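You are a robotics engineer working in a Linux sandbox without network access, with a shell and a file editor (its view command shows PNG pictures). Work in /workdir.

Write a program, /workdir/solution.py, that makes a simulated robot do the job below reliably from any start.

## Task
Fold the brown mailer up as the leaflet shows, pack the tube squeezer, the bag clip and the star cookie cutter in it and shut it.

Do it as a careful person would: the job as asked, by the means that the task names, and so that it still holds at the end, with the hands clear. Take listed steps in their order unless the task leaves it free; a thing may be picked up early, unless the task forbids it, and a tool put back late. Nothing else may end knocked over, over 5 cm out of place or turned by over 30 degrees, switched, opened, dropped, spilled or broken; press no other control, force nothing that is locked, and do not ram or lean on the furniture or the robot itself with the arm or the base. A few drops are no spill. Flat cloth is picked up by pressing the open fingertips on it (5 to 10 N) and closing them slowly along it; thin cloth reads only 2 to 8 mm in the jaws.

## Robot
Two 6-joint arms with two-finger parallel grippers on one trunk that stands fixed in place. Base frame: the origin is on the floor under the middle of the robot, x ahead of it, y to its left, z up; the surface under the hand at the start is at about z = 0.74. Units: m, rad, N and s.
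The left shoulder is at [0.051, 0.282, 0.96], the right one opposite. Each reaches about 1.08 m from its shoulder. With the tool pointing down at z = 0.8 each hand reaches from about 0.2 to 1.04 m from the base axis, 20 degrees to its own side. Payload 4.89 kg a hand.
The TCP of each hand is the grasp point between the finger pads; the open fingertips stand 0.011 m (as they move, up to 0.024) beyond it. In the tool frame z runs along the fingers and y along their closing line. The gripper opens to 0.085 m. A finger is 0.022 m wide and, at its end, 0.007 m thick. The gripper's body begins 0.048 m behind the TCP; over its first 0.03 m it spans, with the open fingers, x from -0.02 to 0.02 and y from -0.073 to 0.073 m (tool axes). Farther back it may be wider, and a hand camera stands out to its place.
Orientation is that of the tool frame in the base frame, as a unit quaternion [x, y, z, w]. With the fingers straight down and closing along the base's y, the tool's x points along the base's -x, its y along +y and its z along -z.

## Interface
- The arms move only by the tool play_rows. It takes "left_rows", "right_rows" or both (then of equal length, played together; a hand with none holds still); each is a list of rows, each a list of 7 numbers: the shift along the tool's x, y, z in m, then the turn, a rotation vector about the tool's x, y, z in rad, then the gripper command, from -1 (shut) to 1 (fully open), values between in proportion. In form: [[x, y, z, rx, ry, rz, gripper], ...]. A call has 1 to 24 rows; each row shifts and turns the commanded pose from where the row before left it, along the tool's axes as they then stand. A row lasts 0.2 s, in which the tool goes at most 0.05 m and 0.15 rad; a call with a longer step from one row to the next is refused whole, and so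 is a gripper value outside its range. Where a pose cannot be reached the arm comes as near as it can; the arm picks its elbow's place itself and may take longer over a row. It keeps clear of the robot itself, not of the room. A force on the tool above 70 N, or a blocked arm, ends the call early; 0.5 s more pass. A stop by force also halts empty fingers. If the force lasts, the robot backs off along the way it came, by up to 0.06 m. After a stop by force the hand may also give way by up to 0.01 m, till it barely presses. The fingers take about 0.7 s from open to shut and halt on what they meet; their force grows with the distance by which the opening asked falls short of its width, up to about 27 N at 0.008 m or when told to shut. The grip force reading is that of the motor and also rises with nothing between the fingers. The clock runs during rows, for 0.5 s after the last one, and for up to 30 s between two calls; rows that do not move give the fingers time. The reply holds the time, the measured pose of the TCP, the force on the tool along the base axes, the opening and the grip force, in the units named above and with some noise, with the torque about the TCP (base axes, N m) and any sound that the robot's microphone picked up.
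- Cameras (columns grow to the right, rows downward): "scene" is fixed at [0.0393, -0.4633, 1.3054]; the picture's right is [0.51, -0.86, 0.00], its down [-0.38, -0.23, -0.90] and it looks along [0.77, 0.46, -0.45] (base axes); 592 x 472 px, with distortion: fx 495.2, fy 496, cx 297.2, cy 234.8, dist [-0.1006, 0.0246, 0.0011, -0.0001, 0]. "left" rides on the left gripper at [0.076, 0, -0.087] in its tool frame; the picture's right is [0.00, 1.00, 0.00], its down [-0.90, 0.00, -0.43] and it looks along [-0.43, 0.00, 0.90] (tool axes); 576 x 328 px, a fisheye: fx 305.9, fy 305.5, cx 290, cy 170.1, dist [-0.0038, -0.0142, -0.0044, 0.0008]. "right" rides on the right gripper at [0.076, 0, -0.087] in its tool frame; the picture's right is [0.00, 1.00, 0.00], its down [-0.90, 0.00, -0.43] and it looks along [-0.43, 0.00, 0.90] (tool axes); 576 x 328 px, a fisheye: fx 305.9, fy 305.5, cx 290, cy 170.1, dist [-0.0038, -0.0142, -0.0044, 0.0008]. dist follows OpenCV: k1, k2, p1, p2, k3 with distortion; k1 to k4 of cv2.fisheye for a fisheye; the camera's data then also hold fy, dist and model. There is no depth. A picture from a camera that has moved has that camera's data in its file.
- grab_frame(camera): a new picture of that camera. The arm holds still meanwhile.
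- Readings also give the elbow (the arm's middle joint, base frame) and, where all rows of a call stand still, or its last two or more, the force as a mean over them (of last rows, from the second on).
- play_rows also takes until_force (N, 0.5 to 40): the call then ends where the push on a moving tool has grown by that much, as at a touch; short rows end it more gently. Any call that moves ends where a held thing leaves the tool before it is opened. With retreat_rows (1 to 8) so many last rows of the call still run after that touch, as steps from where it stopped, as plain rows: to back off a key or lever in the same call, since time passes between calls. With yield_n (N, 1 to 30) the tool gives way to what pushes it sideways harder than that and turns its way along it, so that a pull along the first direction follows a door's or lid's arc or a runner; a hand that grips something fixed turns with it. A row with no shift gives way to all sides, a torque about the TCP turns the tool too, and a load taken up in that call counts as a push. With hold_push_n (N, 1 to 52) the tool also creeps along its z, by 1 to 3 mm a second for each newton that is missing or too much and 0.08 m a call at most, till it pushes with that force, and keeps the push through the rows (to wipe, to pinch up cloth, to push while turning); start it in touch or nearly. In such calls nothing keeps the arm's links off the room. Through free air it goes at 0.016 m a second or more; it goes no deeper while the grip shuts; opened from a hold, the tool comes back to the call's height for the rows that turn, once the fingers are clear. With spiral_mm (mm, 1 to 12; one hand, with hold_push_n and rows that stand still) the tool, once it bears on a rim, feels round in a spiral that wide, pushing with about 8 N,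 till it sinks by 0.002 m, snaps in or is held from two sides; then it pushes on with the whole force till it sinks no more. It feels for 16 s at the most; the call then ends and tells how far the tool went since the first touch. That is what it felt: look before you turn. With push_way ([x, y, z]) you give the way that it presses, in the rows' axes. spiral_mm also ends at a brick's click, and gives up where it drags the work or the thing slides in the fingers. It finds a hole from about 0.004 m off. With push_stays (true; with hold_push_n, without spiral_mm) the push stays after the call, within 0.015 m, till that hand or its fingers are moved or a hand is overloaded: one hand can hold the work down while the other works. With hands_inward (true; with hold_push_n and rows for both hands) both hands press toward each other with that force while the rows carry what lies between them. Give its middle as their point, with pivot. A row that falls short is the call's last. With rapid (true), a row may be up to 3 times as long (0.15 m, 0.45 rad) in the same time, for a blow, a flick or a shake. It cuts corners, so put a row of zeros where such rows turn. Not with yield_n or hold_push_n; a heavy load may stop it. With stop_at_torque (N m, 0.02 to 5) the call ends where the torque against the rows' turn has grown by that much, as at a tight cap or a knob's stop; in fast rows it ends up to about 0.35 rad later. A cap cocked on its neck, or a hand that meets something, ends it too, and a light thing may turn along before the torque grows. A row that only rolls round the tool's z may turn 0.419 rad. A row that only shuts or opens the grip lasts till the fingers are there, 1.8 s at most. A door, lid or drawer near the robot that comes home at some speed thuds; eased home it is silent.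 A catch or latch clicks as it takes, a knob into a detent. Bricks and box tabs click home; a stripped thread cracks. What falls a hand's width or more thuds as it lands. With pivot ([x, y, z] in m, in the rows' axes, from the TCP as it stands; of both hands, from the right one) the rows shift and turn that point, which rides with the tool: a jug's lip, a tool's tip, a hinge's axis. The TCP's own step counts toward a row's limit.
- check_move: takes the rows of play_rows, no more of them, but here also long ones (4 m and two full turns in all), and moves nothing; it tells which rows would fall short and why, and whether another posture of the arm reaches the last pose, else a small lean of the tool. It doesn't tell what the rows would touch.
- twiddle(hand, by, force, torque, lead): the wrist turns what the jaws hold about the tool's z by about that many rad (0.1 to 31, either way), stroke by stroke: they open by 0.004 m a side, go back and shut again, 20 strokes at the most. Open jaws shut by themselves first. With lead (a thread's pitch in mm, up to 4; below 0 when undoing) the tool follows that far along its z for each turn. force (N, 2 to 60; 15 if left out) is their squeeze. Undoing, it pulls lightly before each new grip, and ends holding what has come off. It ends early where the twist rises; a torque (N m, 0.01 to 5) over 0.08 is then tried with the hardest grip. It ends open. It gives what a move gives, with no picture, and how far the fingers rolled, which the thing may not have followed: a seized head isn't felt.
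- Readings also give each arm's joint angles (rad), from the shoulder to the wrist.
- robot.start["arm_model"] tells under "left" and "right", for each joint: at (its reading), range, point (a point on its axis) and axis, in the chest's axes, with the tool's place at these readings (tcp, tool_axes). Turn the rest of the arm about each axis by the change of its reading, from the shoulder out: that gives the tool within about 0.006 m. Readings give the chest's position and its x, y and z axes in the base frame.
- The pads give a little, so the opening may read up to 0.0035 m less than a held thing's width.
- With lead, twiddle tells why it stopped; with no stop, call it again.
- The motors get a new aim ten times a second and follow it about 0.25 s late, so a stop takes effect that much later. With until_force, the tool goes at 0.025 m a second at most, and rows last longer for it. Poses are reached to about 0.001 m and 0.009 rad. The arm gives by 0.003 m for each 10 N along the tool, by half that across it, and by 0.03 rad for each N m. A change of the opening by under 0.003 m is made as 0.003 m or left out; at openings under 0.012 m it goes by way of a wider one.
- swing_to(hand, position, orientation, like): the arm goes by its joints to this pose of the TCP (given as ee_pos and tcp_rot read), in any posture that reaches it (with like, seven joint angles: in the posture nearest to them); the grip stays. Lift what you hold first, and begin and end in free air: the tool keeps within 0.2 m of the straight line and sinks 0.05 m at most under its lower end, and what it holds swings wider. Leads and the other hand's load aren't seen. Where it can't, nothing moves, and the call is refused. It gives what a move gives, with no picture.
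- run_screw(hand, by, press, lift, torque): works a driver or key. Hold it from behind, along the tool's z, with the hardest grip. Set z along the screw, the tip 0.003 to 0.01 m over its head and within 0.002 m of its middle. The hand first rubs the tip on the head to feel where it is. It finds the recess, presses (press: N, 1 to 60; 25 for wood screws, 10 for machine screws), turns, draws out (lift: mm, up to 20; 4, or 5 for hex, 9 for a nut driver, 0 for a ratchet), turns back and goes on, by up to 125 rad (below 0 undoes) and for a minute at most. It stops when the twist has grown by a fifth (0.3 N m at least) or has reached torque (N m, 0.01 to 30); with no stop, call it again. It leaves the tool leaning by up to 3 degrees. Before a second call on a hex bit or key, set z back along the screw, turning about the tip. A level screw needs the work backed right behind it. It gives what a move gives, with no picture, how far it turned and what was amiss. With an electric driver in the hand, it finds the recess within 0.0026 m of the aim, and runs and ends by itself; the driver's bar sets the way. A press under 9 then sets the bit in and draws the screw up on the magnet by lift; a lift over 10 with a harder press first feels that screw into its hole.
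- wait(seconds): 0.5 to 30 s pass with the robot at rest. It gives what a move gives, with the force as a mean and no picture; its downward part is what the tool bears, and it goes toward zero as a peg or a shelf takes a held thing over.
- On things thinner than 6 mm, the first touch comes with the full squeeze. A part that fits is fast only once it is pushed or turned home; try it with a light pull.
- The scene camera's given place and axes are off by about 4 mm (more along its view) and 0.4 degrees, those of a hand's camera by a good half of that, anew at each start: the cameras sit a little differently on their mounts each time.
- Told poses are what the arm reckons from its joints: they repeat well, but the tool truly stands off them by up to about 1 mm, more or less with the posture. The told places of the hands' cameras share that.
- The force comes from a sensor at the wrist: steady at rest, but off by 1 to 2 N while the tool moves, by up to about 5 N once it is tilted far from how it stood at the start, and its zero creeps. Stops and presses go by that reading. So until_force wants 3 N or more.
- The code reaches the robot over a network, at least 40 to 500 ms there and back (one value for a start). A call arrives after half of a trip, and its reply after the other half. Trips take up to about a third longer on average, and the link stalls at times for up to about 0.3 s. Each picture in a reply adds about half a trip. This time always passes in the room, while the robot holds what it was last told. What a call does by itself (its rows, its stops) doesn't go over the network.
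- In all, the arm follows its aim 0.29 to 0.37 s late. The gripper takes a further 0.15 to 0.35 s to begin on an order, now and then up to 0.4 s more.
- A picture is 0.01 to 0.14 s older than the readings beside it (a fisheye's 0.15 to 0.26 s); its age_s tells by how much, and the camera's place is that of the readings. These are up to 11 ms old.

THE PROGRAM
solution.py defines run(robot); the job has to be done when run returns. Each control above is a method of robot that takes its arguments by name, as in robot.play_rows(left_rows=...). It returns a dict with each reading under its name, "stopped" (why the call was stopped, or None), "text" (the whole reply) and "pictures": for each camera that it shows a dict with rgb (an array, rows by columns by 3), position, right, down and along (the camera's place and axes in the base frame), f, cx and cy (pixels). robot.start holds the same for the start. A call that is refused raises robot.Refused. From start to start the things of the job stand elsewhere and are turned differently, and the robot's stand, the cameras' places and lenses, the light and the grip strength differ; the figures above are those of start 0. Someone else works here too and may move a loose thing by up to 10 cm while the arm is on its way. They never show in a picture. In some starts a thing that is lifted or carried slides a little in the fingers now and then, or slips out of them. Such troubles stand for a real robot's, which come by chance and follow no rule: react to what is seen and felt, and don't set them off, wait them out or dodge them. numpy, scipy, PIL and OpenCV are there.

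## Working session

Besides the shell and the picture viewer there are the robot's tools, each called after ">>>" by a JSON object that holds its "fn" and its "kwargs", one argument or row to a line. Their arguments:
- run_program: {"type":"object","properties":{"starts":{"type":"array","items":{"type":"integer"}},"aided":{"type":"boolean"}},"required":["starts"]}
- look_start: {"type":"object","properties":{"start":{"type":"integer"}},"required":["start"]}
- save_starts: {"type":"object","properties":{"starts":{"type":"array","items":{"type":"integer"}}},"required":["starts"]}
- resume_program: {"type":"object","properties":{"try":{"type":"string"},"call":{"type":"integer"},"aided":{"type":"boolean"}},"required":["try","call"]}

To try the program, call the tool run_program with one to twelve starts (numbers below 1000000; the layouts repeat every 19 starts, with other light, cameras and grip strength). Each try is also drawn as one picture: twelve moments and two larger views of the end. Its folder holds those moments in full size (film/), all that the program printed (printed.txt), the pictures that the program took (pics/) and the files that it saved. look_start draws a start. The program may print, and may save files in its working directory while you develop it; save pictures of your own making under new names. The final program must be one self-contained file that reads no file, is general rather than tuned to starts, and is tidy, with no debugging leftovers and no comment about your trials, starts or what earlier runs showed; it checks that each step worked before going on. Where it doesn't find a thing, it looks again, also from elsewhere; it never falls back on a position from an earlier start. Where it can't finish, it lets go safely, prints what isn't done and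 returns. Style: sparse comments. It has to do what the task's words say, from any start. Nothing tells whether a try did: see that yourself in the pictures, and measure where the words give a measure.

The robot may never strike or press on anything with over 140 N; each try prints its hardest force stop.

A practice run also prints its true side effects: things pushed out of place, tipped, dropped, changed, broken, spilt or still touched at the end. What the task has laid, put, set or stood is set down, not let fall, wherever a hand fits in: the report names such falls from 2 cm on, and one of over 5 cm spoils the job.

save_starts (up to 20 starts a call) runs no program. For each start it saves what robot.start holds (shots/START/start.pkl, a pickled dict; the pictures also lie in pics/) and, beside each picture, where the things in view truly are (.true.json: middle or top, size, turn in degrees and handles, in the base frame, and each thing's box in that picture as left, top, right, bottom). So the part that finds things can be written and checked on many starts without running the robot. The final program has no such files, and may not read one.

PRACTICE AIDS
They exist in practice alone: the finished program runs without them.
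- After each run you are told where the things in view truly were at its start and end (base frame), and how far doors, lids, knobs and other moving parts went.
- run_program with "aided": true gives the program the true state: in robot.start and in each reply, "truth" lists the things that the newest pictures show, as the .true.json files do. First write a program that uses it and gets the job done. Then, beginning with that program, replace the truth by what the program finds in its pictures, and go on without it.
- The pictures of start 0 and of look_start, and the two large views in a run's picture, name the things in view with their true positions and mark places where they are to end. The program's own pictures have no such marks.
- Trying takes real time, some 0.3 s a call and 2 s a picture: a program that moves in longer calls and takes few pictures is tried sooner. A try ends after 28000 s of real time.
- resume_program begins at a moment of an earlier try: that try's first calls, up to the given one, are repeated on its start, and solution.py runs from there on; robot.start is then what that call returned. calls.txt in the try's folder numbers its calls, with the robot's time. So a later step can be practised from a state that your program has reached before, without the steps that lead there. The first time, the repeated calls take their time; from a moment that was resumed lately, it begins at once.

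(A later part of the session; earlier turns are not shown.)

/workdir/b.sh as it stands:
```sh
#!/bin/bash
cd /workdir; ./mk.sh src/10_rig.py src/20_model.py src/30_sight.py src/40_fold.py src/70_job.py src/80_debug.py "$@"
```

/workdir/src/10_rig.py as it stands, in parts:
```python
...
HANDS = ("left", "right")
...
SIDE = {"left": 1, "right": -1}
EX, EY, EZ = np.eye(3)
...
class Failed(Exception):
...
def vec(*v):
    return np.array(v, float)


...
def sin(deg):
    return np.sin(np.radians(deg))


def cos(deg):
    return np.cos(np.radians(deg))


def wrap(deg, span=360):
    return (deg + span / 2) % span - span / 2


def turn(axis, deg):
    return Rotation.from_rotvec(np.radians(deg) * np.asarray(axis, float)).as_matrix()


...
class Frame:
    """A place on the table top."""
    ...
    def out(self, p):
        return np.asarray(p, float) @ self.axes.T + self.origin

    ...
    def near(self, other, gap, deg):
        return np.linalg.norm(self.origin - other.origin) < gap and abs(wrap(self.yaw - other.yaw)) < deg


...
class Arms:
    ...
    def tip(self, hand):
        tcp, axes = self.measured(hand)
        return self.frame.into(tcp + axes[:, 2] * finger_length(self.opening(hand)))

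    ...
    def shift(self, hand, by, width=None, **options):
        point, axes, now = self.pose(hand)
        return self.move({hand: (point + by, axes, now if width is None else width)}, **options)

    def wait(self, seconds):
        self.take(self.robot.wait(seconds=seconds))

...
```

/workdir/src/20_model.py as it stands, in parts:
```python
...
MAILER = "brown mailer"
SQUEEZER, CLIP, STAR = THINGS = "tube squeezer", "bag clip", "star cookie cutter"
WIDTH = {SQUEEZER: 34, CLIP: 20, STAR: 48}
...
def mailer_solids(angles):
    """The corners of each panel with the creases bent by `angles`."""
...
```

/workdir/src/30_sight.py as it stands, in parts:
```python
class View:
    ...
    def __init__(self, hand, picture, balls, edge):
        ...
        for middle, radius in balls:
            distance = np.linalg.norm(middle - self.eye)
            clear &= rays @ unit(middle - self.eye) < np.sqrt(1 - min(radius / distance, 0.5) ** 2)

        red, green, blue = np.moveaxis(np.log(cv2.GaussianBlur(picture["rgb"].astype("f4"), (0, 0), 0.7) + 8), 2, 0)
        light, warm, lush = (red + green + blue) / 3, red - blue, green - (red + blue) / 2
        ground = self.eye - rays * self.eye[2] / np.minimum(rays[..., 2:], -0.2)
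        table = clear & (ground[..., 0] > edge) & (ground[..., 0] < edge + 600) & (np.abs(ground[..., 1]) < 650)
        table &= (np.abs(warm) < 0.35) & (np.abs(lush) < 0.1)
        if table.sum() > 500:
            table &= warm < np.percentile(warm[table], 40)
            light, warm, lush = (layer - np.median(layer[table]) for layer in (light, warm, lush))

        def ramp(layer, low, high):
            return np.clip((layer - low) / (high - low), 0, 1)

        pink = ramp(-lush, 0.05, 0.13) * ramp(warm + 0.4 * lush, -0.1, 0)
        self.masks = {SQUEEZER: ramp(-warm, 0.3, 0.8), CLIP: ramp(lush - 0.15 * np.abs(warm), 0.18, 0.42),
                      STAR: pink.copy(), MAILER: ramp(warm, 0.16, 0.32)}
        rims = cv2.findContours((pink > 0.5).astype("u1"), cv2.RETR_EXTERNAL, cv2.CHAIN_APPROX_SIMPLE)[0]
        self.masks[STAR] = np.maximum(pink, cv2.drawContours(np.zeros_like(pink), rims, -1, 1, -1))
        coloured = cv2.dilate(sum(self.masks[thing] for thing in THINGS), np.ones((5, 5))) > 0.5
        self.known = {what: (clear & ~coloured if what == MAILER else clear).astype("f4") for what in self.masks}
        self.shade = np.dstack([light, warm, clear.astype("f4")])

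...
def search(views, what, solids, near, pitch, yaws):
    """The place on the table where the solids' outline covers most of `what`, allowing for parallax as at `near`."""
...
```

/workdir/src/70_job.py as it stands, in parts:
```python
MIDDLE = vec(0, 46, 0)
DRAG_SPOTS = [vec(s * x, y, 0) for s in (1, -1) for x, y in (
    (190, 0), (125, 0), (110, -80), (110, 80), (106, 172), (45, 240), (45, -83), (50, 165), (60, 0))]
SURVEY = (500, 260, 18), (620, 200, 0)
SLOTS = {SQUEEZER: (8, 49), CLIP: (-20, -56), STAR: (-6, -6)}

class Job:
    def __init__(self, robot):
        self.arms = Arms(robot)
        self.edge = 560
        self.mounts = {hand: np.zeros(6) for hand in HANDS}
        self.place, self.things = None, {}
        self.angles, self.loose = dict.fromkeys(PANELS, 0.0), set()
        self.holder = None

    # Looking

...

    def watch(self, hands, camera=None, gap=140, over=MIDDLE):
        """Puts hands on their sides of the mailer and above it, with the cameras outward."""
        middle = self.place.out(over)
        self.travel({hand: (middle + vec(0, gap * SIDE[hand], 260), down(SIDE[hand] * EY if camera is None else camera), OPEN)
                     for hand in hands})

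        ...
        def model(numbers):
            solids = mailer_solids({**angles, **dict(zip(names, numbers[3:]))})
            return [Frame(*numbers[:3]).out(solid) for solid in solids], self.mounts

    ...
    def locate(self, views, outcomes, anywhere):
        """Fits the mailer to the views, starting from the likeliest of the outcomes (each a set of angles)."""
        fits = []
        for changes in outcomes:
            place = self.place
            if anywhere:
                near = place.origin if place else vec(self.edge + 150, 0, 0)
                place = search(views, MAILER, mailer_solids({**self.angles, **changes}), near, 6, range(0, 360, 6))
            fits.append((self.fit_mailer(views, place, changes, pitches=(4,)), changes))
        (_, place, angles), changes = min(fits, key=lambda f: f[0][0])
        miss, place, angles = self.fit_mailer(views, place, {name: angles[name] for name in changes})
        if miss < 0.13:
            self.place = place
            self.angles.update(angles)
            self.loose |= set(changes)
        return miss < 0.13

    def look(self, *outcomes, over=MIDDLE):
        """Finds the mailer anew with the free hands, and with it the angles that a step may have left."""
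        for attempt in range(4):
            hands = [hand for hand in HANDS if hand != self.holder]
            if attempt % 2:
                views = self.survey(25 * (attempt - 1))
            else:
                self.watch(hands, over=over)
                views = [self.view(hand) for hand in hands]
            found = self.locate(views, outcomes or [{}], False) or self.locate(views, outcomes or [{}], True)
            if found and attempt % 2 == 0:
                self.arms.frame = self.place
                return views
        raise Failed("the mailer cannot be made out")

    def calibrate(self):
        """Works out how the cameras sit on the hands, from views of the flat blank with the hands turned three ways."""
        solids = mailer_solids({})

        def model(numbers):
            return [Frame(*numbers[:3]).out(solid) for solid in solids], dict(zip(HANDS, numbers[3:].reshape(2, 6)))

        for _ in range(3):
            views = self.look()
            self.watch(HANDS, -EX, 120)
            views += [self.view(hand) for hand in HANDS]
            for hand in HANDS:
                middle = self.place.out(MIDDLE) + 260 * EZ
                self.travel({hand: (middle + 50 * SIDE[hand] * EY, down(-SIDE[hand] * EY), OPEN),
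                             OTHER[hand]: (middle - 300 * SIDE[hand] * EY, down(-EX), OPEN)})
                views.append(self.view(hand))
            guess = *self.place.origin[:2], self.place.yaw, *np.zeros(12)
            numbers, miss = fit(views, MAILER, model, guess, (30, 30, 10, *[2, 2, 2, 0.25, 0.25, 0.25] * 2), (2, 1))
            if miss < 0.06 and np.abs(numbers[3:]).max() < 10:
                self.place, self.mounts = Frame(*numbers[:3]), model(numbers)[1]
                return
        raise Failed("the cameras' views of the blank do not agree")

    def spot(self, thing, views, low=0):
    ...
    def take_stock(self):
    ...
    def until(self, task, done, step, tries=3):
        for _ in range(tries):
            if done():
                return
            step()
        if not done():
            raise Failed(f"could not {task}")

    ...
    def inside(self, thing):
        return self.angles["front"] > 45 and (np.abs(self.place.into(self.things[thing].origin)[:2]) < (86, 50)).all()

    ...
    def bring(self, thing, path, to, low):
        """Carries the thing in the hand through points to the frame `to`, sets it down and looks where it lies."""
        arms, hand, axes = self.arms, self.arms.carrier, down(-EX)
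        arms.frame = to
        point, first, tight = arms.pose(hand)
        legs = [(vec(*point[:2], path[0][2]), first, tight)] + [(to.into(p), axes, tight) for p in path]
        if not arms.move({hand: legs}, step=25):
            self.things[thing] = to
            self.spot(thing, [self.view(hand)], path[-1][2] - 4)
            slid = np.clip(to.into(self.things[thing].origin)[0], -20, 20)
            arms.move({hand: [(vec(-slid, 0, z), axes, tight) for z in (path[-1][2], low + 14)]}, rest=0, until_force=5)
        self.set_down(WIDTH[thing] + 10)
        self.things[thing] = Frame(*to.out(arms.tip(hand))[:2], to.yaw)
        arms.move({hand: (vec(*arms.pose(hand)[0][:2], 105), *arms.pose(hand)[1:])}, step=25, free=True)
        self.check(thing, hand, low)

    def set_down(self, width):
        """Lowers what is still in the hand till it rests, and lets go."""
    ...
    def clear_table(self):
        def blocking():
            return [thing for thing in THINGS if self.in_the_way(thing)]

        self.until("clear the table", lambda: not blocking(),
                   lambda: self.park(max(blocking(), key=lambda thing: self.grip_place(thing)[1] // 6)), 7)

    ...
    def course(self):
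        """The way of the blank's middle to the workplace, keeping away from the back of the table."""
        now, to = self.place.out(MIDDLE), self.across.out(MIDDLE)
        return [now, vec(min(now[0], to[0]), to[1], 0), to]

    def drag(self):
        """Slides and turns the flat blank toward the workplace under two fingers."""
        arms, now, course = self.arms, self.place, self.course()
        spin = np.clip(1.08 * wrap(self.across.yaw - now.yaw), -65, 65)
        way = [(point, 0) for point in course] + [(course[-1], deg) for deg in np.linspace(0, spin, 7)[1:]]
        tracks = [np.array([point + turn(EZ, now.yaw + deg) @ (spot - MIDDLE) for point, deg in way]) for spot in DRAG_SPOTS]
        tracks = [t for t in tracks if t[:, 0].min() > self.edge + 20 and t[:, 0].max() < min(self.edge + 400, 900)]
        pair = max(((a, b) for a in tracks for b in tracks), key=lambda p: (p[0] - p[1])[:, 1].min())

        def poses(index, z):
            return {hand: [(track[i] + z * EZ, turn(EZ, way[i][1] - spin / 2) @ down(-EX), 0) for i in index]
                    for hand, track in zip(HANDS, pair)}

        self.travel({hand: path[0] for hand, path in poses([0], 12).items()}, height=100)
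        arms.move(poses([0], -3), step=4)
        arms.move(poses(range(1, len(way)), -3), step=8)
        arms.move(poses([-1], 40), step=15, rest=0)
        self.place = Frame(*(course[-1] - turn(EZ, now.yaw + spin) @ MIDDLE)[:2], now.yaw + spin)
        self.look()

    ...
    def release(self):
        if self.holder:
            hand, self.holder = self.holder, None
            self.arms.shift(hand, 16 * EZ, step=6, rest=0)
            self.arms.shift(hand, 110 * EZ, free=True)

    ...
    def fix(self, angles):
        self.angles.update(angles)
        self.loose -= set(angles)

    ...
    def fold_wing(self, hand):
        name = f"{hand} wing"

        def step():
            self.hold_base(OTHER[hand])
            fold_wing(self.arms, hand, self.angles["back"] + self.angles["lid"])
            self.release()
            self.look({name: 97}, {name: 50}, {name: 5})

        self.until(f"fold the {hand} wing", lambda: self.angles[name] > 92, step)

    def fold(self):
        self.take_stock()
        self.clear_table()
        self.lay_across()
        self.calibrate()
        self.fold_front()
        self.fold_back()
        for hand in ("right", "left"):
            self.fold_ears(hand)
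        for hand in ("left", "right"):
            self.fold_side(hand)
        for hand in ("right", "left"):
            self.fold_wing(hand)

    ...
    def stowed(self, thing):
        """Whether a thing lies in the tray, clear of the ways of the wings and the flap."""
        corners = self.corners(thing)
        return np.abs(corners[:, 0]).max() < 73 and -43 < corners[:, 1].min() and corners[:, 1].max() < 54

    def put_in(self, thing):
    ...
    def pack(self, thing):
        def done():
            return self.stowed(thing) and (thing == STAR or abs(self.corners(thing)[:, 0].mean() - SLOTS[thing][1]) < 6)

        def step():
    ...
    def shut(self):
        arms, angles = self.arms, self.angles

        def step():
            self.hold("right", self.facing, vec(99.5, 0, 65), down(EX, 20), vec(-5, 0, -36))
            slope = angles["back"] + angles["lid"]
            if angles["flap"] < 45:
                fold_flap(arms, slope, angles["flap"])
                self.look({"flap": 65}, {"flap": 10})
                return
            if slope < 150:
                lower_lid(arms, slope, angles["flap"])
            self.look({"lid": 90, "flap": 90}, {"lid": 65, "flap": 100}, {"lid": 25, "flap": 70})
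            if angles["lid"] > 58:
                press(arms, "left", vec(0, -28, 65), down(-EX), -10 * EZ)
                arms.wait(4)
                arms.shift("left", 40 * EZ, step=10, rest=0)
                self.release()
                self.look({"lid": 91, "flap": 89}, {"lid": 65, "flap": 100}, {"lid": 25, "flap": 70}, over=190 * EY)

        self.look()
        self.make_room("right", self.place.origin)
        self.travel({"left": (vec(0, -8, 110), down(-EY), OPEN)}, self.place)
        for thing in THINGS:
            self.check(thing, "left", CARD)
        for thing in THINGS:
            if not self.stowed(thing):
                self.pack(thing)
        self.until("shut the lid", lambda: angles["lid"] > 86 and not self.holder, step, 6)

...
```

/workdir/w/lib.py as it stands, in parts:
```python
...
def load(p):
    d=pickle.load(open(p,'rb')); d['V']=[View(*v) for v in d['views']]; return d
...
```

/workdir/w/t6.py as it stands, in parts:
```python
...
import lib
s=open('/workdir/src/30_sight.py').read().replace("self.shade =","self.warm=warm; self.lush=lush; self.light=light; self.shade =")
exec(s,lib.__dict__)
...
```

```bash
cd /workdir; for s in 5 6 7 8 11 12 13 14 15 16; do n=$(grep -n "lower_lid" runs/038_start$s/log.txt | head -1 | cut -d: -f1); echo "== $s"; tail -n +$n runs/038_start$s/log.txt | grep "LOOK\|bear:\|press:" | head -7 | sed 's/lw=.*lid/lid/; s/cpu.*err/err/' | cut -c1-130; done
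```

```text
== 5
LOOK 416 v057 ok miss[0.015, 0.048, 0.223, 0.013] err[1.9 0.6]-0.2 flap=90/92 lid=90/87 rw=92/98
418 1086s press:427<shut l[ -1.2 -27.5  70.2] F[0 0 1] w0
419 1088s press:428<shut l[ -1.  -28.   63.4] F[0 1 2] w0 lid=90 flap=89
420 1090s bear:438<press l[ -1.1 -27.6  61.5] F[ 0 -3  6] w0
LOOK 427 v058 ok miss[0.029, 0.037, 0.031, 0.02] err[1.8 1.7]0.7 flap=89/88 lid=108/92 rw=92/98
== 6
LOOK 424 v059 ok miss[0.032, 0.048, 0.272, 0.013] err[0.7 0.5]-0.1 flap=90/88 lid=90/91 rw=94/99
426 938s press:427<shut l[ -1.2 -27.8  69.7] F[0 2 0] w0
427 939s press:428<shut l[ -0.9 -28.2  62.6] F[0 1 0] w0
428 941s bear:438<press l[ -0.6 -27.6  61.6] F[ 0 -1  6] w0
LOOK 435 v060 ok miss[0.017, 0.021, 0.021, 0.016] err[1.1 0.7]0.4 flap=89/88 lid=91/92 rw=94/99
== 7
LOOK 421 v059 ok miss[0.031, 0.043, 0.235, 0.01] err[-0.7  1.9]0.2 flap=90/93 lid=90/86 rw=97/100
423 977s press:427<shut l[  0.4 -27.4  71.1] F[1 0 0] w0
424 979s press:428<shut l[  0.3 -27.1  64.5] F[0 0 2] w0 lid=90 flap=90
425 981s bear:438<press l[  0.3 -27.   62.1] F[-1  0  4] w0 lid=92 flap=88
426 982s bear:438<press l[  0.3 -27.1  61.9] F[ 1 -3  8] w0
LOOK 433 v060 ok miss[0.034, 0.181, 0.034, 0.021] err[-1.6  2.9]-0.1 flap=89/88 lid=91/92 rw=97/100
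== 8
LOOK 414 v057 ok miss[0.023, 0.053, 0.211, 0.011] err[ 0.5 -0.2]0.1 flap=90/92 lid=90/87 rw=94/99
416 909s press:427<shut l[  0.4 -27.4  70.8] F[1 0 0] w0
417 911s press:428<shut l[ -0.2 -27.4  64. ] F[0 0 2] w0 lid=90 flap=90
418 912s bear:438<press l[  0.3 -27.3  62. ] F[ 0 -1  3] w0
419 914s bear:438<press l[  0.3 -27.4  61.8] F[-1 -2  9] w0
LOOK 426 v058 ok miss[0.024, 0.033, 0.078, 0.019] err[0.5 0.3]-0.1 flap=89/88 lid=91/92 rw=94/99
== 11
LOOK 429 v059 ok miss[0.017, 0.036, 0.118, 0.01] err[0.1 1.2]0.2 flap=90/92 lid=90/88 rw=89/100
431 1108s press:427<shut l[  0.5 -28.4  71.8] F[0 0 0] w0
432 1110s press:428<shut l[  0.5 -27.9  64.6] F[ 1 -1  2] w0 lid=90 flap=90
433 1111s bear:438<press l[  0.5 -28.4  62.1] F[0 1 3] w0 lid=92 flap=88
434 1113s bear:438<press l[  0.6 -28.4  61.9] F[-2 -3  9] w0
LOOK 441 v060 ok miss[0.036, 0.039, 0.04, 0.033] err[-1.5  1.1]-0.1 flap=89/88 lid=91/92 rw=89/100
== 12
LOOK 397 v055 ok miss[0.014, 0.058, 0.089, 0.009] err[-1.1  0.8]-0.6 flap=90/93 lid=90/87 rw=95/100
399 886s press:427<shut l[  1.1 -26.8  71.9] F[0 1 0] w0
400 888s press:428<shut l[  0.8 -27.   64.4] F[0 0 2] w0 lid=90 flap=90
401 889s bear:438<press l[  0.7 -27.1  62.3] F[0 2 3] w0 flap=88
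402 890s bear:438<press l[  0.7 -27.2  62.1] F[ 0 -2  8] w0
LOOK 409 v056 ok miss[0.019, 0.028, 0.025, 0.019] err[-1.8  2. ]0.1 flap=89/88 lid=91/92 rw=95/99
== 13
LOOK 425 v059 ok miss[0.017, 0.014, 0.262, 0.011] err[-0.1  0.8]0.2 flap=100/92 lid=86/88 rw=97/99
427 961s press:427<shut l[ -0.4 -28.2  71.1] F[0 0 0] w0
428 963s press:428<shut l[ -0.  -28.9  64.6] F[-1  0  1] w0 lid=90 flap=90
429 964s bear:438<press l[ -0.3 -28.9  62.3] F[-1  0  2] w0 lid=92 flap=88
430 966s bear:438<press l[ -0.3 -28.9  62. ] F[-2 -2  9] w0
LOOK 437 v060 ok miss[0.023, 0.018, 0.02, 0.016] err[-0.7  1.1]0.1 flap=99/88 lid=66/92 rw=97/99
440 985s press:427<hold r[98.9  0.5 71.1] F[1 0 1] w0
== 14
LOOK 426 v061 ok miss[0.023, 0.038, 0.268, 0.01] err[0.8 0.1]-0.2 flap=90/91 lid=90/89 rw=94/99
428 946s press:427<shut l[ -0.4 -29.1  71. ] F[-1  0  0] w0
429 948s press:428<shut l[ -0.7 -28.9  64.1] F[-1  1  2] w0 lid=90 flap=90
430 949s bear:438<press l[ -0.7 -28.9  61.7] F[-1 -1  4] w0 lid=92 flap=88
431 950s bear:438<press l[ -0.7 -28.9  61.6] F[1 1 6] w0
LOOK 438 v062 ok miss[0.026, 0.084, 0.038, 0.023] err[-0.4 -0.1]-0.6 flap=89/88 lid=91/92 rw=94/99
== 15
LOOK 418 v058 ok miss[0.024, 0.033, 0.085, 0.012] err[0.7 0.7]-0.0 flap=90/88 lid=90/91 rw=95/99
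420 872s press:427<shut l[ -0.5 -26.8  70.6] F[0 0 0] w0
421 873s press:428<shut l[ -0.8 -26.9  63. ] F[0 0 0] w0
422 875s bear:438<press l[  0.2 -26.9  61.9] F[ 0 -3  6] w0
LOOK 429 v059 ok miss[0.018, 0.019, 0.019, 0.013] err[0.3 1.8]-0.1 flap=89/88? lid=91/92 rw=95/99
== 16
LOOK 421 v057 ok miss[0.02, 0.052, 0.065, 0.011] err[1.4 0.8]0.7 flap=90/93 lid=90/87 rw=94/98
423 860s press:427<shut l[ -0.3 -28.   70.2] F[ 0  1 -1] w0
424 861s press:428<shut l[ -0.2 -27.8  63.6] F[0 0 1] w0 lid=90 flap=89 mailer@566,123,-91
425 863s bear:438<press l[ -0.2 -27.9  61.9] F[-1  1  4] w0
426 864s bear:438<press l[ -0.3 -28.   61.7] F[ 1 -2  8] w0
LOOK 433 v058 ok miss[0.018, 0.016, 0.019, 0.011] err[1.6 1.7]0.4 flap=100/88 lid=65/92 rw=94/98
436 882s press:427<hold r[99.5  1.  70.4] F[-1  0  0] w0
```

```bash
cd /workdir; cat w/mock.py | head -40; grep -h EDGE runs/03[58]_start*/log.txt | tr '\n' ' '; python3 - <<'E'
import json,glob,pickle,numpy as np
for s in range(19):
    T={}
    for c in ('scene','left','right'):
        T.update({t['name']:t for t in json.load(open(f'/workdir/shots/{s}/pics/000_{c}.true.json'))['things']})
    m=T['brown mailer']; y=np.radians(m['yaw']); c=1000*np.array(m['centre'][:2])+46*np.array([-np.sin(y),np.cos(y)])
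    st=pickle.load(open(f'/workdir/shots/{s}/start.pkl','rb'))
    print(s,c.round(),m['yaw'],np.round(st['chest position'],3), st['arm_model']['left']['joints'][0]['point'] if 'joints' in st['arm_model']['left'] else '')
E
```

```text
"""kinematic stand-in: python3 w/mock.py START [x y yaw]"""
import sys,pickle,json,runpy,numpy as np
from scipy.spatial.transform import Rotation as Rot
class Mock:
    class Refused(Exception): pass
    def __init__(s,n,box=None):
        s.start=pickle.load(open(f'/workdir/shots/{n}/start.pkl','rb')); T={}
        for c in ('scene','left','right'):
            for t in json.load(open(f'/workdir/shots/{n}/pics/000_{c}.true.json'))['things']: T[t['name']]=t
        if box: T['brown mailer'].update(centre=[box[0],box[1],.741],yaw=box[2])
        s.T=T; s.start['truth']=list(T.values()); s.M=s.start['arm_model']; s.t=0; s.calls=0
        s.q={h:np.array(s.M[h]['at']) for h in('left','right')}; s.w={h:.085 for h in s.q}
        s.p={h:(np.array(s.start[h+'_ee_pos']),Rot.from_quat(s.start[h+'_tcp_rot']).as_matrix()) for h in s.q}
        s.said=set()
    def fk(s,h,q):
        m=s.M[h]; R=np.eye(3); t=np.array([0,0,.96]); J=[]; pts=[]
        for i in(0,1,3,4,5,6):
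            a=R@np.array(m['axis'][i]); p=R@np.array(m['point'][i])+t; J.append((a,p)); pts.append(p)
            Q=Rot.from_rotvec(a/np.linalg.norm(a)*(q[i]-m['at'][i])).as_matrix(); R=Q@R; t=Q@(t-p)+p
        P=R@np.array(m['tcp'])+t
        return P,R@np.array(m['tool_axes']).T,np.array([[*np.cross(a,P-p),*a] for a,p in J]).T,pts
    def ik(s,h):
        q=s.q[h].copy(); P,R=s.p[h]; lim=np.array(s.M[h]['range'])
        for _ in range(20):
            p,r,J,pts=s.fk(h,q); e=np.r_[P-p,Rot.from_matrix(R@r.T).as_rotvec()]
            if np.abs(e).max()<2e-4: break
            q[[0,1,3,4,5,6]]+=np.clip(np.linalg.solve(J.T@J+1e-5*np.eye(6),J.T@e),-.2,.2); q=np.clip(q,lim[:,0],lim[:,1])
        s.q[h]=q
        if np.abs(e).max()>2e-3: s.warn(f'{h} falls short {np.round(e,3)} q={np.round(q,2)}',h+'short')
        if abs(np.sin(q[5]))<.25: s.warn(f'{h} wrist near singular q={np.round(q,2)}',h+'sing')
        return pts,p,r
    def warn(s,t,k):
        if (k,s.calls) not in s.said: s.said.add((k,s.calls)); print(f'  !! call {s.calls} t={s.t:.0f}: {t}')
    def spheres(s,h,pts,p,r):
        o=[(p+r[:,2]*.015+r[:,1]*k*s.w[h]/2,.012) for k in(-1,1)]+[(p-r[:,2]*.06+r[:,1]*k*.045,.022) for k in(-1,0,1)]
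        o+=[(p-r[:,2]*d,.042) for d in(.1,.13,.16)]+[(p+r@[.076,0,-.1],.025)]
        o+=[(pts[5]-r[:,2]*d,.05) for d in(.0,.05,.1,.12)]+[(pts[4],.055),(pts[3],.06)]
        o+=[(pts[3]+(pts[2]-pts[3])*k,.05) for k in np.linspace(0,1,6)]
        return np.array([c for c,_ in o]),np.array([k for _,k in o])
    def reply(s):
EDGE 562.0 EDGE 410.0 EDGE 362.0 EDGE 504.0 EDGE 458.0 EDGE 410.0 EDGE 408.0 EDGE 560.0 EDGE 410.0 EDGE 510.0 EDGE 356.0 EDGE 458.0 EDGE 458.0 EDGE 508.0 EDGE 358.0 EDGE 510.0 EDGE 360.0 EDGE 358.0 0 [784. -59.] -118.0 [-0.    0.    0.96] 
1 [594. -63.] 35.0 [ 0.   -0.    0.96] 
2 [514.  61.] -83.0 [0.   0.   0.96] 
3 [797.  92.] -109.0 [-0.   -0.    0.96] 
4 [661. -46.] -101.0 [0.   0.   0.96] 
5 [537.  66.] -110.0 [-0.    0.    0.96] 
6 [742.  22.] -83.0 [-0.   -0.    0.96] 
7 [588.  11.] 118.0 [ 0.   -0.    0.96] 
8 [594. -25.] -93.0 [-0.   -0.    0.96] 
9 [673.  82.] 143.0 [-0.    0.    0.96] 
10 [574.  18.] -97.0 [ 0.   -0.    0.96] 
11 [774.  14.] -70.0 [0.   0.   0.96] 
12 [677.  39.] -9.0 [-0.    0.    0.96] 
13 [716. -45.] -162.0 [0.   0.   0.96] 
14 [529. -97.] -141.0 [0.   0.   0.96] 
15 [767.  10.] 104.0 [0.   0.   0.96] 
16 [695. 116.] -69.0 [ 0.   -0.    0.96] 
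17 [698. 132.] -62.0 [-0.   -0.    0.96] 
18 [700. 173.] 49.0 [-0.   -0.    0.96] 
```

```bash
cd /workdir; grep -h "^CAL" runs/03[58]_start*/log.txt | sed "s/array//g; s/'//g" | cut -c1-150
```

```text
CAL {left: ([ 2.2,  0.8, -4.6, -0.1, -0.1,  0.4]), right: ([-0.7, -0.5, -4.3, -0.1, -0.2,  0.4])} err[ 1.9 -0.3]-0.6
CAL {left: ([ 3. ,  2.1, -1.3,  0.2,  0.1, -0.1]), right: ([-1.4,  0.1, -0.6, -0.1,  0. , -0.1])} err[ 0.9 -1. ]0.5
CAL {left: ([-0.7, -1.1, -3.1,  0.1,  0.1, -0. ]), right: ([-0.8,  0.3, -6.4, -0.1,  0.1, -0. ])} err[ 0.4 -0.7]-0.0
CAL {left: ([ 3. , -0. , -3.9, -0.5, -0. ,  0.2]), right: ([ 0.3,  0.9, -0.5, -0.2, -0. ,  0.1])} err[-0.9  1.1]0.2
CAL {left: ([-0.1,  1.1,  2.4, -0.2,  0.2, -0. ]), right: ([-0. ,  2. , -2.8, -0.1, -0. ,  0.1])} err[0.6 1. ]0.1
CAL {left: ([ 0.3, -1.3,  1.6,  0. ,  0.1, -0.3]), right: ([ 1.8, -2.7,  0.2, -0.2,  0.3,  0. ])} err[ 1.1 -0.1]-0.2
CAL {left: ([ 0.3,  1.7, -0.8, -0.3,  0.1, -0.3]), right: ([-1. , -1. ,  2.8,  0. ,  0.2, -0.2])} err[1.1 0.1]0.1
CAL {left: ([ 1.5, -3.1,  0.1,  0.2,  0.1, -0. ]), right: ([ 0.8, -0.7, -5.9, -0.2,  0.1,  0.4])} err[0.8 1.1]-0.6
CAL {left: ([ 1. ,  0.8, -1.4, -0.1, -0. ,  0.2]), right: ([ 0.6,  0. ,  0.7, -0.1, -0. ,  0.1])} err[1.1 1. ]0.1
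CAL {left: ([ 0.6,  2.2, -3.8,  0. , -0.2, -0.2]), right: ([-0.8, -0.5, -0.2, -0.1,  0.2, -0.3])} err[0.4 0.9]0.3
CAL {left: ([ 0.1,  2.3,  0.7, -0.1,  0. ,  0. ]), right: ([ 0.4, -1.1, -3.1, -0.2,  0.1,  0.5])} err[-0.  -1.1]-0.3
CAL {left: ([-0. ,  1.6, -3.5, -0.1,  0.3, -0.2]), right: ([-1.5,  1.1,  2.9, -0.1,  0.1, -0.1])} err[ 0.9 -0.5]0.5
CAL {left: ([ 0.8,  2. ,  1.8, -0.1,  0.3, -0.4]), right: ([-0.6, -1. ,  1.9, -0.3,  0.1, -0.3])} err[ 1.5 -1.7]-0.1
CAL {left: ([ 1.2,  1.2,  0.5, -0.2,  0.1, -0.4]), right: ([-1.7,  1. , -4.1, -0.1,  0.3, -0.3])} err[ 1.4 -0.7]0.7
CAL {left: ([-0.1, -1.5, -0.6, -0. , -0.2, -0.2]), right: ([ 1.6,  0.5, -2.5, -0.1,  0.4, -0.2])} err[0.8 0.8]0.2
CAL {left: ([-0.9,  0.4, -3.6, -0.2, -0.1, -0.1]), right: ([-1.6,  0.2, -0.1, -0.1,  0.1,  0.1])} err[1.6 1.2]-0.1
CAL {left: ([-0.2,  1.5, -0. ,  0. , -0. , -0.3]), right: ([-1. ,  1.5,  1. ,  0.1,  0.1, -0.2])} err[0.1 0.4]0.1
```

```bash
cd /workdir; cp -r src old/src_038; python3 - <<'E'
import re
def sub(f,a,b):
    s=open(f).read(); assert s.count(a)==1,(f,a,s.count(a)); open(f,'w').write(s.replace(a,b))
S='src/30_sight.py'; J='src/70_job.py'
sub(S,'''        table &= (np.abs(warm) < 0.35) & (np.abs(lush) < 0.1)
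        if table.sum() > 500:
            table &= warm < np.percentile(warm[table], 40)
            light, warm, lush = (layer - np.median(layer[table]) for layer in (light, warm, lush))
''','''        grey = table & (np.abs(warm) < 0.35) & (np.abs(lush) < 0.1)
        if grey.sum() > 500:
            grey &= warm < np.percentile(warm[grey], 40)
            light, warm, lush = (layer - np.median(layer[grey]) for layer in (light, warm, lush))
        card = cv2.erode((table & (warm > 0.18)).astype("u1"), np.ones((5, 5))) > 0
        tone = min(np.percentile(warm[card], 25), 0.36) if card.any() else 0.36
''')
sub(S,'MAILER: ramp(warm, 0.16, 0.32)}','MAILER: ramp(warm / tone, 0.45, 0.9)}')
sub(J,'STAR: (-6, -6)}','STAR: (-7, -7)}')
sub(J,'def watch(self, hands, camera=None, gap=140, over=MIDDLE):','def watch(self, hands, camera=None, gap=140):')
sub(J,'middle = self.place.out(over)\n','middle = self.place.out(MIDDLE)\n')
sub(J,'def look(self, *outcomes, over=MIDDLE):','def look(self, *outcomes):')
sub(J,'self.watch(hands, over=over)','self.watch(hands)')
sub(J,'''                near = place.origin if place else vec(self.edge + 150, 0, 0)
                place = search(views, MAILER, mailer_solids({**self.angles, **changes}), near, 6, range(0, 360, 6))
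''','''                near, span = (place, 84) if place else (Frame(self.edge + 150, 0, 0), 180)
                solids = mailer_solids({**self.angles, **changes})
                place = search(views, MAILER, solids, near.origin, 6, near.yaw + np.arange(-span, span, 6))
''')
sub(J,'''        for _ in range(3):
            views = self.look()
''','''        for _ in range(2):
            views = self.look()
''')
sub(J,'''(30, 30, 10, *[2, 2, 2, 0.25, 0.25, 0.25] * 2), (2, 1))
            if miss < 0.06 and np.abs(numbers[3:]).max() < 10:
                self.place, self.mounts = Frame(*numbers[:3]), model(numbers)[1]
                return
        raise Failed("the cameras' views of the blank do not agree")
''','''(30, 30, 10, *[2, 2, 3, 0.25, 0.25, 0.25] * 2), (2, 1))
            if miss < 0.07 and np.abs(numbers[3:]).max() < 14:
                self.place, self.mounts = Frame(*numbers[:3]), model(numbers)[1]
                return
''')
sub(J,'self.set_down(WIDTH[thing] + 10)','self.set_down(WIDTH[thing] + 7)')
sub(J,'''        pair = max(((a, b) for a in tracks for b in tracks), key=lambda p: (p[0] - p[1])[:, 1].min())
''','''
        def worth(pair):
            reach = max(np.linalg.norm(t[:, :2] - (51, 282 * SIDE[hand]), axis=1).max() for hand, t in zip(HANDS, pair))
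            return (pair[0] - pair[1])[:, 1].min() - 2 * max(reach - 820, 0)

        pair = max(((a, b) for a in tracks for b in tracks), key=worth)
''')
sub(J,'''        self.until(f"fold the {hand} wing", lambda: self.angles[name] > 92, step)
''','''        self.until(f"fold the {hand} wing", lambda: self.angles[name] > 92, step)
        self.fix({name: 98})
''')
sub(J,'''        self.take_stock()
        self.clear_table()
''','''        self.take_stock()
        self.calibrate()
        self.clear_table()
''')
sub(J,'''        """Whether a thing lies in the tray, clear of the ways of the wings and the flap."""
        corners = self.corners(thing)
        return np.abs(corners[:, 0]).max() < 73 and -43 < corners[:, 1].min() and corners[:, 1].max() < 54
''','''        """Whether a thing lies in the tray: clear of the flap's way, or too near a side wall to be gripped anew."""
        x, y, _ = self.corners(thing).T
        return self.inside(thing) and (abs(x.mean()) > 30 or -43 < y.min() and y.max() < 54)
''')
sub(J,'''            return self.stowed(thing) and (thing == STAR or abs(self.corners(thing)[:, 0].mean() - SLOTS[thing][1]) < 6)
''','''            x = self.corners(thing)[:, 0]
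            return self.stowed(thing) and (thing == STAR or np.ptp(x) > 65 or x.mean() / SLOTS[thing][1] > 0.9)
''')
sub(J,'''                arms.wait(4)
                arms.shift("left", 40 * EZ, step=10, rest=0)
                self.release()
                self.look({"lid": 91, "flap": 89}, {"lid": 65, "flap": 100}, {"lid": 25, "flap": 70}, over=190 * EY)
''','''                arms.wait(4)
                self.pressed_home = arms.tip("left")[2] < 65
                arms.shift("left", 40 * EZ, step=10, rest=0)
                self.release()
                self.look({"lid": 91, "flap": 89}, {"lid": 65, "flap": 100}, {"lid": 25, "flap": 70})
''')
sub(J,'lambda: angles["lid"] > 86 and not self.holder, step, 6)','lambda: self.pressed_home and angles["lid"] > 80, step, 6)')
sub(J,'self.holder = None\n\n    # Looking','self.holder, self.pressed_home = None, False\n\n    # Looking')
E
./b.sh; cd w; python3 t6.py | head -8; cat > t7.py <<'E'
# drag pairs per layout
from lib import *
import json
E_={0:562,1:410,2:362}
for s in range(19):
    T={}
    for c in ('scene','left','right'): T.update({t['name']:t for t in json.load(open(f'/workdir/shots/{s}/pics/000_{c}.true.json'))['things']})
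    m=T[MAILER]; now=Frame(1000*m['centre'][0],1000*m['centre'][1],m['yaw'])
    x=now.out(MIDDLE)[0]; edge=min((360,410,460,510,560),key=lambda e:abs(x-195-e))
    across=Frame(max(edge+150,540),100,0); o=f'{s} e{edge}'
    for k in range(4):
        if now.near(across,25,6): break
        a,to=now.out(MIDDLE),across.out(MIDDLE); course=[a,vec(min(a[0],to[0]),to[1],0),to]
        spin=np.clip(1.08*wrap(across.yaw-now.yaw),-65,65)
        way=[(p,0) for p in course]+[(course[-1],d) for d in np.linspace(0,spin,7)[1:]]
        tr=[np.array([p+turn(EZ,now.yaw+d)@(sp-MIDDLE) for p,d in way]) for sp in DRAG_SPOTS]
        tr=[t for t in tr if t[:,0].min()>edge+20 and t[:,0].max()<min(edge+400,900)]
        rc=lambda pair:max(np.linalg.norm(t[:,:2]-(51,282*SIDE[h]),axis=1).max() for h,t in zip(HANDS,pair))
        sep=lambda p:(p[0]-p[1])[:,1].min()
        p=max(((a,b) for a in tr for b in tr),key=lambda p:sep(p)-2*max(rc(p)-820,0)); q=max(((a,b) for a in tr for b in tr),key=sep)
        o+=f' | sep {sep(p):.0f} r {rc(p):.0f} (was {sep(q):.0f} {rc(q):.0f})'
        y=now.yaw+spin/1.08; now=Frame(*(course[-1]-turn(EZ,y)@MIDDLE)[:2],y)
    print(o)
E
python3 t7.py
```

```text
built
198
('500039', 'l') [  0.23   0.25 217.     1.  ]
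('18', 'l') [  0.22   0.26 230.     1.  ]
('500060', 'l') [  0.26   0.28 200.     1.  ]
('500010', 'r') [  0.26   0.29 205.     1.  ]
('500060', 'r') [  0.27   0.29 204.     1.  ]
('500010', 'l') [  0.27   0.29 197.     1.  ]
('500036', 'r') [  0.27   0.3  191.     1.  ]
0 e560 | sep 252 r 779 (was 252 779) | sep 302 r 839 (was 302 839)
1 e410 | sep 316 r 621 (was 316 621)
2 e360 | sep 262 r 732 (was 262 732) | sep 320 r 616 (was 320 616)
3 e560 | sep 258 r 820 (was 258 820) | sep 280 r 776 (was 309 837)
4 e460 | sep 258 r 794 (was 258 794) | sep 311 r 743 (was 311 743)
5 e360 | sep 255 r 646 (was 255 646) | sep 308 r 682 (was 308 682)
6 e560 | sep 245 r 815 (was 255 887) | sep 320 r 769 (was 320 769)
7 e410 | sep 303 r 698 (was 303 698) | sep 242 r 675 (was 242 675)
8 e410 | sep 287 r 720 (was 287 720) | sep 319 r 636 (was 319 636)
9 e460 | sep 244 r 741 (was 244 741) | sep 246 r 736 (was 246 736) | sep 320 r 638 (was 320 638)
10 e360 | sep 273 r 689 (was 273 689) | sep 313 r 619 (was 313 619)
11 e560 | sep 270 r 815 (was 270 815) | sep 322 r 767 (was 322 767)
12 e460 | sep 322 r 677 (was 322 677)
13 e510 | sep 245 r 784 (was 262 874) | sep 255 r 784 (was 255 784) | sep 310 r 789 (was 310 789)
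14 e360 | sep 251 r 640 (was 251 640) | sep 270 r 738 (was 270 738) | sep 320 r 616 (was 320 616)
15 e560 | sep 251 r 816 (was 251 816) | sep 310 r 718 (was 310 718)
16 e510 | sep 266 r 769 (was 266 769) | sep 322 r 721 (was 322 721)
17 e510 | sep 287 r 797 (was 287 797)
18 e510 | sep 309 r 732 (was 309 732)
```

>>> {"fn": "run_program", "kwargs": {
  "starts": [19,20,21,22,23,28,29,30,32,35,36,37],
  "aided": true
}}

```text
start 19: the program ran to its end; ended at 941 s after 457 calls; force stops 0; side effects: none; picture: runs/043_start19/film.png
truly, at the start (base frame, m): brown mailer middle [0.743, -0.037, 0.741], turned -118.0 degrees; tube squeezer middle [0.766, -0.257, 0.748], turned -93.0 degrees; brown mailer inside top [0.746, -0.039, 0.743], turned -118.0 degrees; bag clip middle [0.793, 0.292, 0.748], turned -39.0 degrees; star cookie cutter middle [0.709, 0.412, 0.748], turned -161.0 degrees; brown mailer right inner wall middle [0.651, -0.207, 0.741], turned to -0.0 degrees (shut 90.0, open 0.0); brown mailer right wall top middle [0.667, -0.177, 0.741], turned to -0.0 degrees (shut 90.0, open 0.0); brown mailer right outer wall middle [0.683, -0.147, 0.741], turned to -0.0 degrees (shut 90.0, open 0.0); brown mailer right front ear middle [0.618, -0.097, 0.741], turned to -0.0 degrees (shut 90.0, open 0.0); brown mailer right back ear middle [0.761, -0.174, 0.741], turned to 0.0 degrees (shut 90.0, open 0.0); brown mailer front wall middle [0.67, 0.003, 0.741], turned to 0.0 degrees (shut 90.0, open 0.0); brown mailer back wall middle [0.816, -0.076, 0.741], turned to -0.0 degrees (shut 90.0, open 0.0); brown mailer right lid wing middle [0.837, -0.207, 0.741], turned to 0.0 degrees (shut 90.0, open 0.0); brown mailer left front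 ear middle [0.724, 0.101, 0.741], turned to -0.0 degrees (shut 90.0, open 0.0); brown mailer left inner wall middle [0.835, 0.134, 0.741], turned to -0.0 degrees (shut 90.0, open 0.0); brown mailer left wall top middle [0.819, 0.104, 0.741], turned to -0.0 degrees (shut 90.0, open 0.0)
truly, at the end (base frame, m): brown mailer right wall top middle [0.663, 0.033, 0.804], turned to 94.1 degrees (shut 90.0, open 0.0); brown mailer left wall top middle [0.663, 0.214, 0.805], turned to 86.1 degrees (shut 90.0, open 0.0); brown mailer right lid wing middle [0.664, 0.045, 0.779], turned to 99.2 degrees (shut 90.0, open 0.0); brown mailer left lid wing middle [0.665, 0.201, 0.78], turned to 99.6 degrees (shut 90.0, open 0.0); brown mailer right outer wall middle [0.663, 0.03, 0.773], turned to 89.6 degrees (shut 90.0, open 0.0); brown mailer left outer wall middle [0.663, 0.217, 0.773], turned to 89.6 degrees (shut 90.0, open 0.0); brown mailer left inner wall middle [0.663, 0.21, 0.774], turned to 93.3 degrees (shut 90.0, open 0.0); brown mailer right inner wall middle [0.663, 0.037, 0.773], turned to 85.2 degrees (shut 90.0, open 0.0); brown mailer lid middle [0.663, 0.123, 0.802], turned to 91.5 degrees (shut 90.0, open 0.0); brown mailer back wall middle [0.714, 0.123, 0.773], turned to 91.1 degrees (shut 90.0, open 0.0); brown mailer front wall middle [0.611, 0.123, 0.773], turned to 89.2 degrees (shut 90.0, open 0.0)
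truly, parts that move: brown mailer right inner wall turns from 90 (shut) to 0 (open) degrees: -0 at the start, -0 to 109.4 on the way, 85.2 at the end; brown mailer right wall top turns from 90 (shut) to 0 (open) degrees: -0 at the start, -0.3 to 94.5 on the way, 94.1 at the end; brown mailer right outer wall turns from 90 (shut) to 0 (open) degrees: -0 at the start, -0 to 90.4 on the way, 89.6 at the end; brown mailer right front ear turns from 90 (shut) to 0 (open) degrees: -0 at the start, -23.2 to 153.7 on the way, 89.4 at the end; brown mailer right back ear turns from 90 (shut) to 0 (open) degrees: 0 at the start, -26.2 to 147.8 on the way, 90 at the end; brown mailer front wall turns from 90 (shut) to 0 (open) degrees: 0 at the start, 0 to 144.9 on the way, 89.2 at the end; brown mailer back wall turns from 90 (shut) to 0 (open) degrees: -0 at the start, -0 to 145.9 on the way, 91.1 at the end; brown mailer right lid wing turns from 90 (shut) to 0 (open) degrees: 0 at the start, 0 to 168.6 on the way, 99.2 at the end
end 457 940.6

start 20: the program ran to its end; ended at 1071 s after 442 calls; force stops 0; side effects: none; picture: runs/043_start20/film.png
truly, at the start (base frame, m): brown mailer middle [0.62, -0.101, 0.741], turned 35.0 degrees; tube squeezer middle [0.498, -0.389, 0.748], turned -64.0 degrees; brown mailer inside top [0.617, -0.098, 0.743], turned 35.0 degrees; bag clip middle [0.554, 0.353, 0.748], turned 174.0 degrees; star cookie cutter middle [0.583, 0.205, 0.748], turned -36.0 degrees; brown mailer left front ear middle [0.574, -0.232, 0.741], turned to -0.0 degrees (shut 90.0, open 0.0); brown mailer right lid wing middle [0.611, 0.094, 0.741], turned to 0.0 degrees (shut 90.0, open 0.0); brown mailer tuck flap middle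 [0.481, 0.097, 0.741], turned to -0.0 degrees (shut 90.0, open 0.0); brown mailer left wall top middle [0.489, -0.193, 0.741], turned to -0.0 degrees (shut 90.0, open 0.0); brown mailer left outer wall middle [0.517, -0.173, 0.741], turned to -0.0 degrees (shut 90.0, open 0.0); brown mailer left inner wall middle [0.461, -0.212, 0.741], turned to -0.0 degrees (shut 90.0, open 0.0); brown mailer lid middle [0.525, 0.034, 0.741], turned to -0.0 degrees (shut 90.0, open 0.0); brown mailer front wall middle [0.667, -0.169, 0.741], turned to 0.0 degrees (shut 90.0, open 0.0); brown mailer right back ear middle [0.665, 0.03, 0.741], turned to 0.0 degrees (shut 90.0, open 0.0); brown mailer left back ear middle [0.481, -0.099, 0.741], turned to 0.0 degrees (shut 90.0, open 0.0); brown mailer back wall middle [0.572, -0.033, 0.741], turned to -0.0 degrees (shut 90.0, open 0.0)
truly, at the end (base frame, m): brown mailer left wall top middle [0.517, 0.216, 0.805], turned to 83.6 degrees (shut 90.0, open 0.0); brown mailer right wall top middle [0.521, 0.036, 0.804], turned to 93.2 degrees (shut 90.0, open 0.0); brown mailer left lid wing middle [0.519, 0.204, 0.78], turned to 99.6 degrees (shut 90.0, open 0.0); brown mailer right lid wing middle [0.522, 0.048, 0.779], turned to 99.3 degrees (shut 90.0, open 0.0); brown mailer left outer wall middle [0.517, 0.219, 0.773], turned to 89.6 degrees (shut 90.0, open 0.0); brown mailer left inner wall middle [0.517, 0.212, 0.775], turned to 95.7 degrees (shut 90.0, open 0.0); brown mailer right outer wall middle [0.521, 0.032, 0.773], turned to 89.6 degrees (shut 90.0, open 0.0); brown mailer right inner wall middle [0.521, 0.039, 0.773], turned to 86.1 degrees (shut 90.0, open 0.0); brown mailer lid middle [0.519, 0.126, 0.802], turned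 to 91.5 degrees (shut 90.0, open 0.0); brown mailer back wall middle [0.57, 0.127, 0.773], turned to 91.1 degrees (shut 90.0, open 0.0); brown mailer front wall middle [0.467, 0.125, 0.773], turned to 89.2 degrees (shut 90.0, open 0.0)
truly, parts that move: brown mailer left front ear turns from 90 (shut) to 0 (open) degrees: -0 at the start, -27.9 to 154.5 on the way, 89.4 at the end; brown mailer right lid wing turns from 90 (shut) to 0 (open) degrees: 0 at the start, 0 to 168.7 on the way, 99.3 at the end; brown mailer tuck flap turns from 90 (shut) to 0 (open) degrees: -0 at the start, -0.3 to 114.7 on the way, 88.1 at the end; brown mailer left wall top turns from 90 (shut) to 0 (open) degrees: -0 at the start, -0 to 84.6 on the way, 83.6 at the end; brown mailer left outer wall turns from 90 (shut) to 0 (open) degrees: -0 at the start, -0 to 90.4 on the way, 89.6 at the end; brown mailer left inner wall turns from 90 (shut) to 0 (open) degrees: -0 at the start, -0 to 120.3 on the way, 95.7 at the end; brown mailer lid turns from 90 (shut) to 0 (open) degrees: -0 at the start, -74.9 to 91.5 on the way, 91.5 at the end; brown mailer front wall turns from 90 (shut) to 0 (open) degrees: 0 at the start, 0 to 146.9 on the way, 89.2 at the end
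end 442 1068.5

start 21: the program ran to its end; ended at 957 s after 442 calls; force stops 0; side effects: none; picture: runs/043_start21/film.png
truly, at the start (base frame, m): brown mailer middle [0.468, 0.055, 0.741], turned -83.0 degrees; tube squeezer middle [0.561, -0.269, 0.748], turned -170.0 degrees; brown mailer inside top [0.472, 0.055, 0.743], turned -83.0 degrees; bag clip middle [0.688, 0.27, 0.748], turned -71.0 degrees; star cookie cutter middle [0.464, 0.381, 0.748], turned -159.0 degrees; brown mailer right inner wall middle [0.491, -0.138, 0.741], turned to -0.0 degrees (shut 90.0, open 0.0); brown mailer right wall top middle [0.487, -0.104, 0.741], turned to -0.0 degrees (shut 90.0, open 0.0); brown mailer right outer wall middle [0.483, -0.07, 0.741], turned to -0.0 degrees (shut 90.0, open 0.0); brown mailer right back ear middle [0.562, -0.047, 0.741], turned to 0.0 degrees (shut 90.0, open 0.0); brown mailer left lid wing middle [0.618, 0.179, 0.741], turned to 0.0 degrees (shut 90.0, open 0.0); brown mailer left back ear middle [0.535, 0.176, 0.741], turned to 0.0 degrees (shut 90.0, open 0.0); brown mailer right front ear middle [0.401, -0.067, 0.741], turned to -0.0 degrees (shut 90.0, open 0.0); brown mailer right lid wing middle [0.644, -0.03, 0.741], turned to 0.0 degrees (shut 90.0, open 0.0); brown mailer left inner wall middle [0.444, 0.247, 0.741], turned to -0.0 degrees (shut 90.0, open 0.0); brown mailer left wall top middle [0.448, 0.213, 0.741], turned to -0.0 degrees (shut 90.0, open 0.0); brown mailer left outer wall middle [0.452, 0.179, 0.741], turned to -0.0 degrees (shut 90.0, open 0.0)
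truly, at the end (base frame, m): brown mailer left wall top middle [0.488, 0.212, 0.805], turned to 86.1 degrees (shut 90.0, open 0.0); brown mailer right wall top middle [0.482, 0.032, 0.804], turned to 92.3 degrees (shut 90.0, open 0.0); brown mailer left lid wing middle [0.489, 0.2, 0.779], turned to 99.2 degrees (shut 90.0, open 0.0); brown mailer right lid wing middle [0.484, 0.043, 0.779], turned to 99.0 degrees (shut 90.0, open 0.0); brown mailer left outer wall middle [0.488, 0.215, 0.773], turned to 89.6 degrees (shut 90.0, open 0.0); brown mailer left inner wall middle [0.488, 0.208, 0.774], turned to 93.2 degrees (shut 90.0, open 0.0); brown mailer right outer wall middle [0.482, 0.028, 0.773], turned to 89.6 degrees (shut 90.0, open 0.0); brown mailer right inner wall middle [0.482, 0.035, 0.774], turned to 87.1 degrees (shut 90.0, open 0.0); brown mailer lid middle [0.485, 0.122, 0.802], turned to 91.5 degrees (shut 90.0, open 0.0); brown mailer back wall middle [0.536, 0.12, 0.773], turned to 91.1 degrees (shut 90.0, open 0.0); brown mailer front wall middle [0.433, 0.123, 0.773], turned to 89.2 degrees (shut 90.0, open 0.0); leaflet middle [0.885, -0.195, 0.873], turned -95.0 degrees
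truly, parts that move: brown mailer right inner wall turns from 90 (shut) to 0 (open) degrees: -0 at the start, -0 to 123.8 on the way, 87.1 at the end; brown mailer right wall top turns from 90 (shut) to 0 (open) degrees: -0 at the start, -0.3 to 92.5 on the way, 92.3 at the end; brown mailer right outer wall turns from 90 (shut) to 0 (open) degrees: -0 at the start, -0.1 to 90.4 on the way, 89.6 at the end; brown mailer right back ear turns from 90 (shut) to 0 (open) degrees: 0 at the start, -27.9 to 152.8 on the way, 90.2 at the end; brown mailer left lid wing turns from 90 (shut) to 0 (open) degrees: 0 at the start, -0.5 to 168.4 on the way, 99.2 at the end; brown mailer left back ear turns from 90 (shut) to 0 (open) degrees: 0 at the start, -27.9 to 148.6 on the way, 89.5 at the end; brown mailer right front ear turns from 90 (shut) to 0 (open) degrees: -0 at the start, -21.8 to 151 on the way, 89.4 at the end; brown mailer right lid wing turns from 90 (shut) to 0 (open) degrees: 0 at the start, 0 to 168.2 on the way, 99 at the end
end 442 955.6

start 22: the program ran to its end; ended at 1096 s after 442 calls; force stops 0; side effects: none; picture: runs/043_start22/film.png
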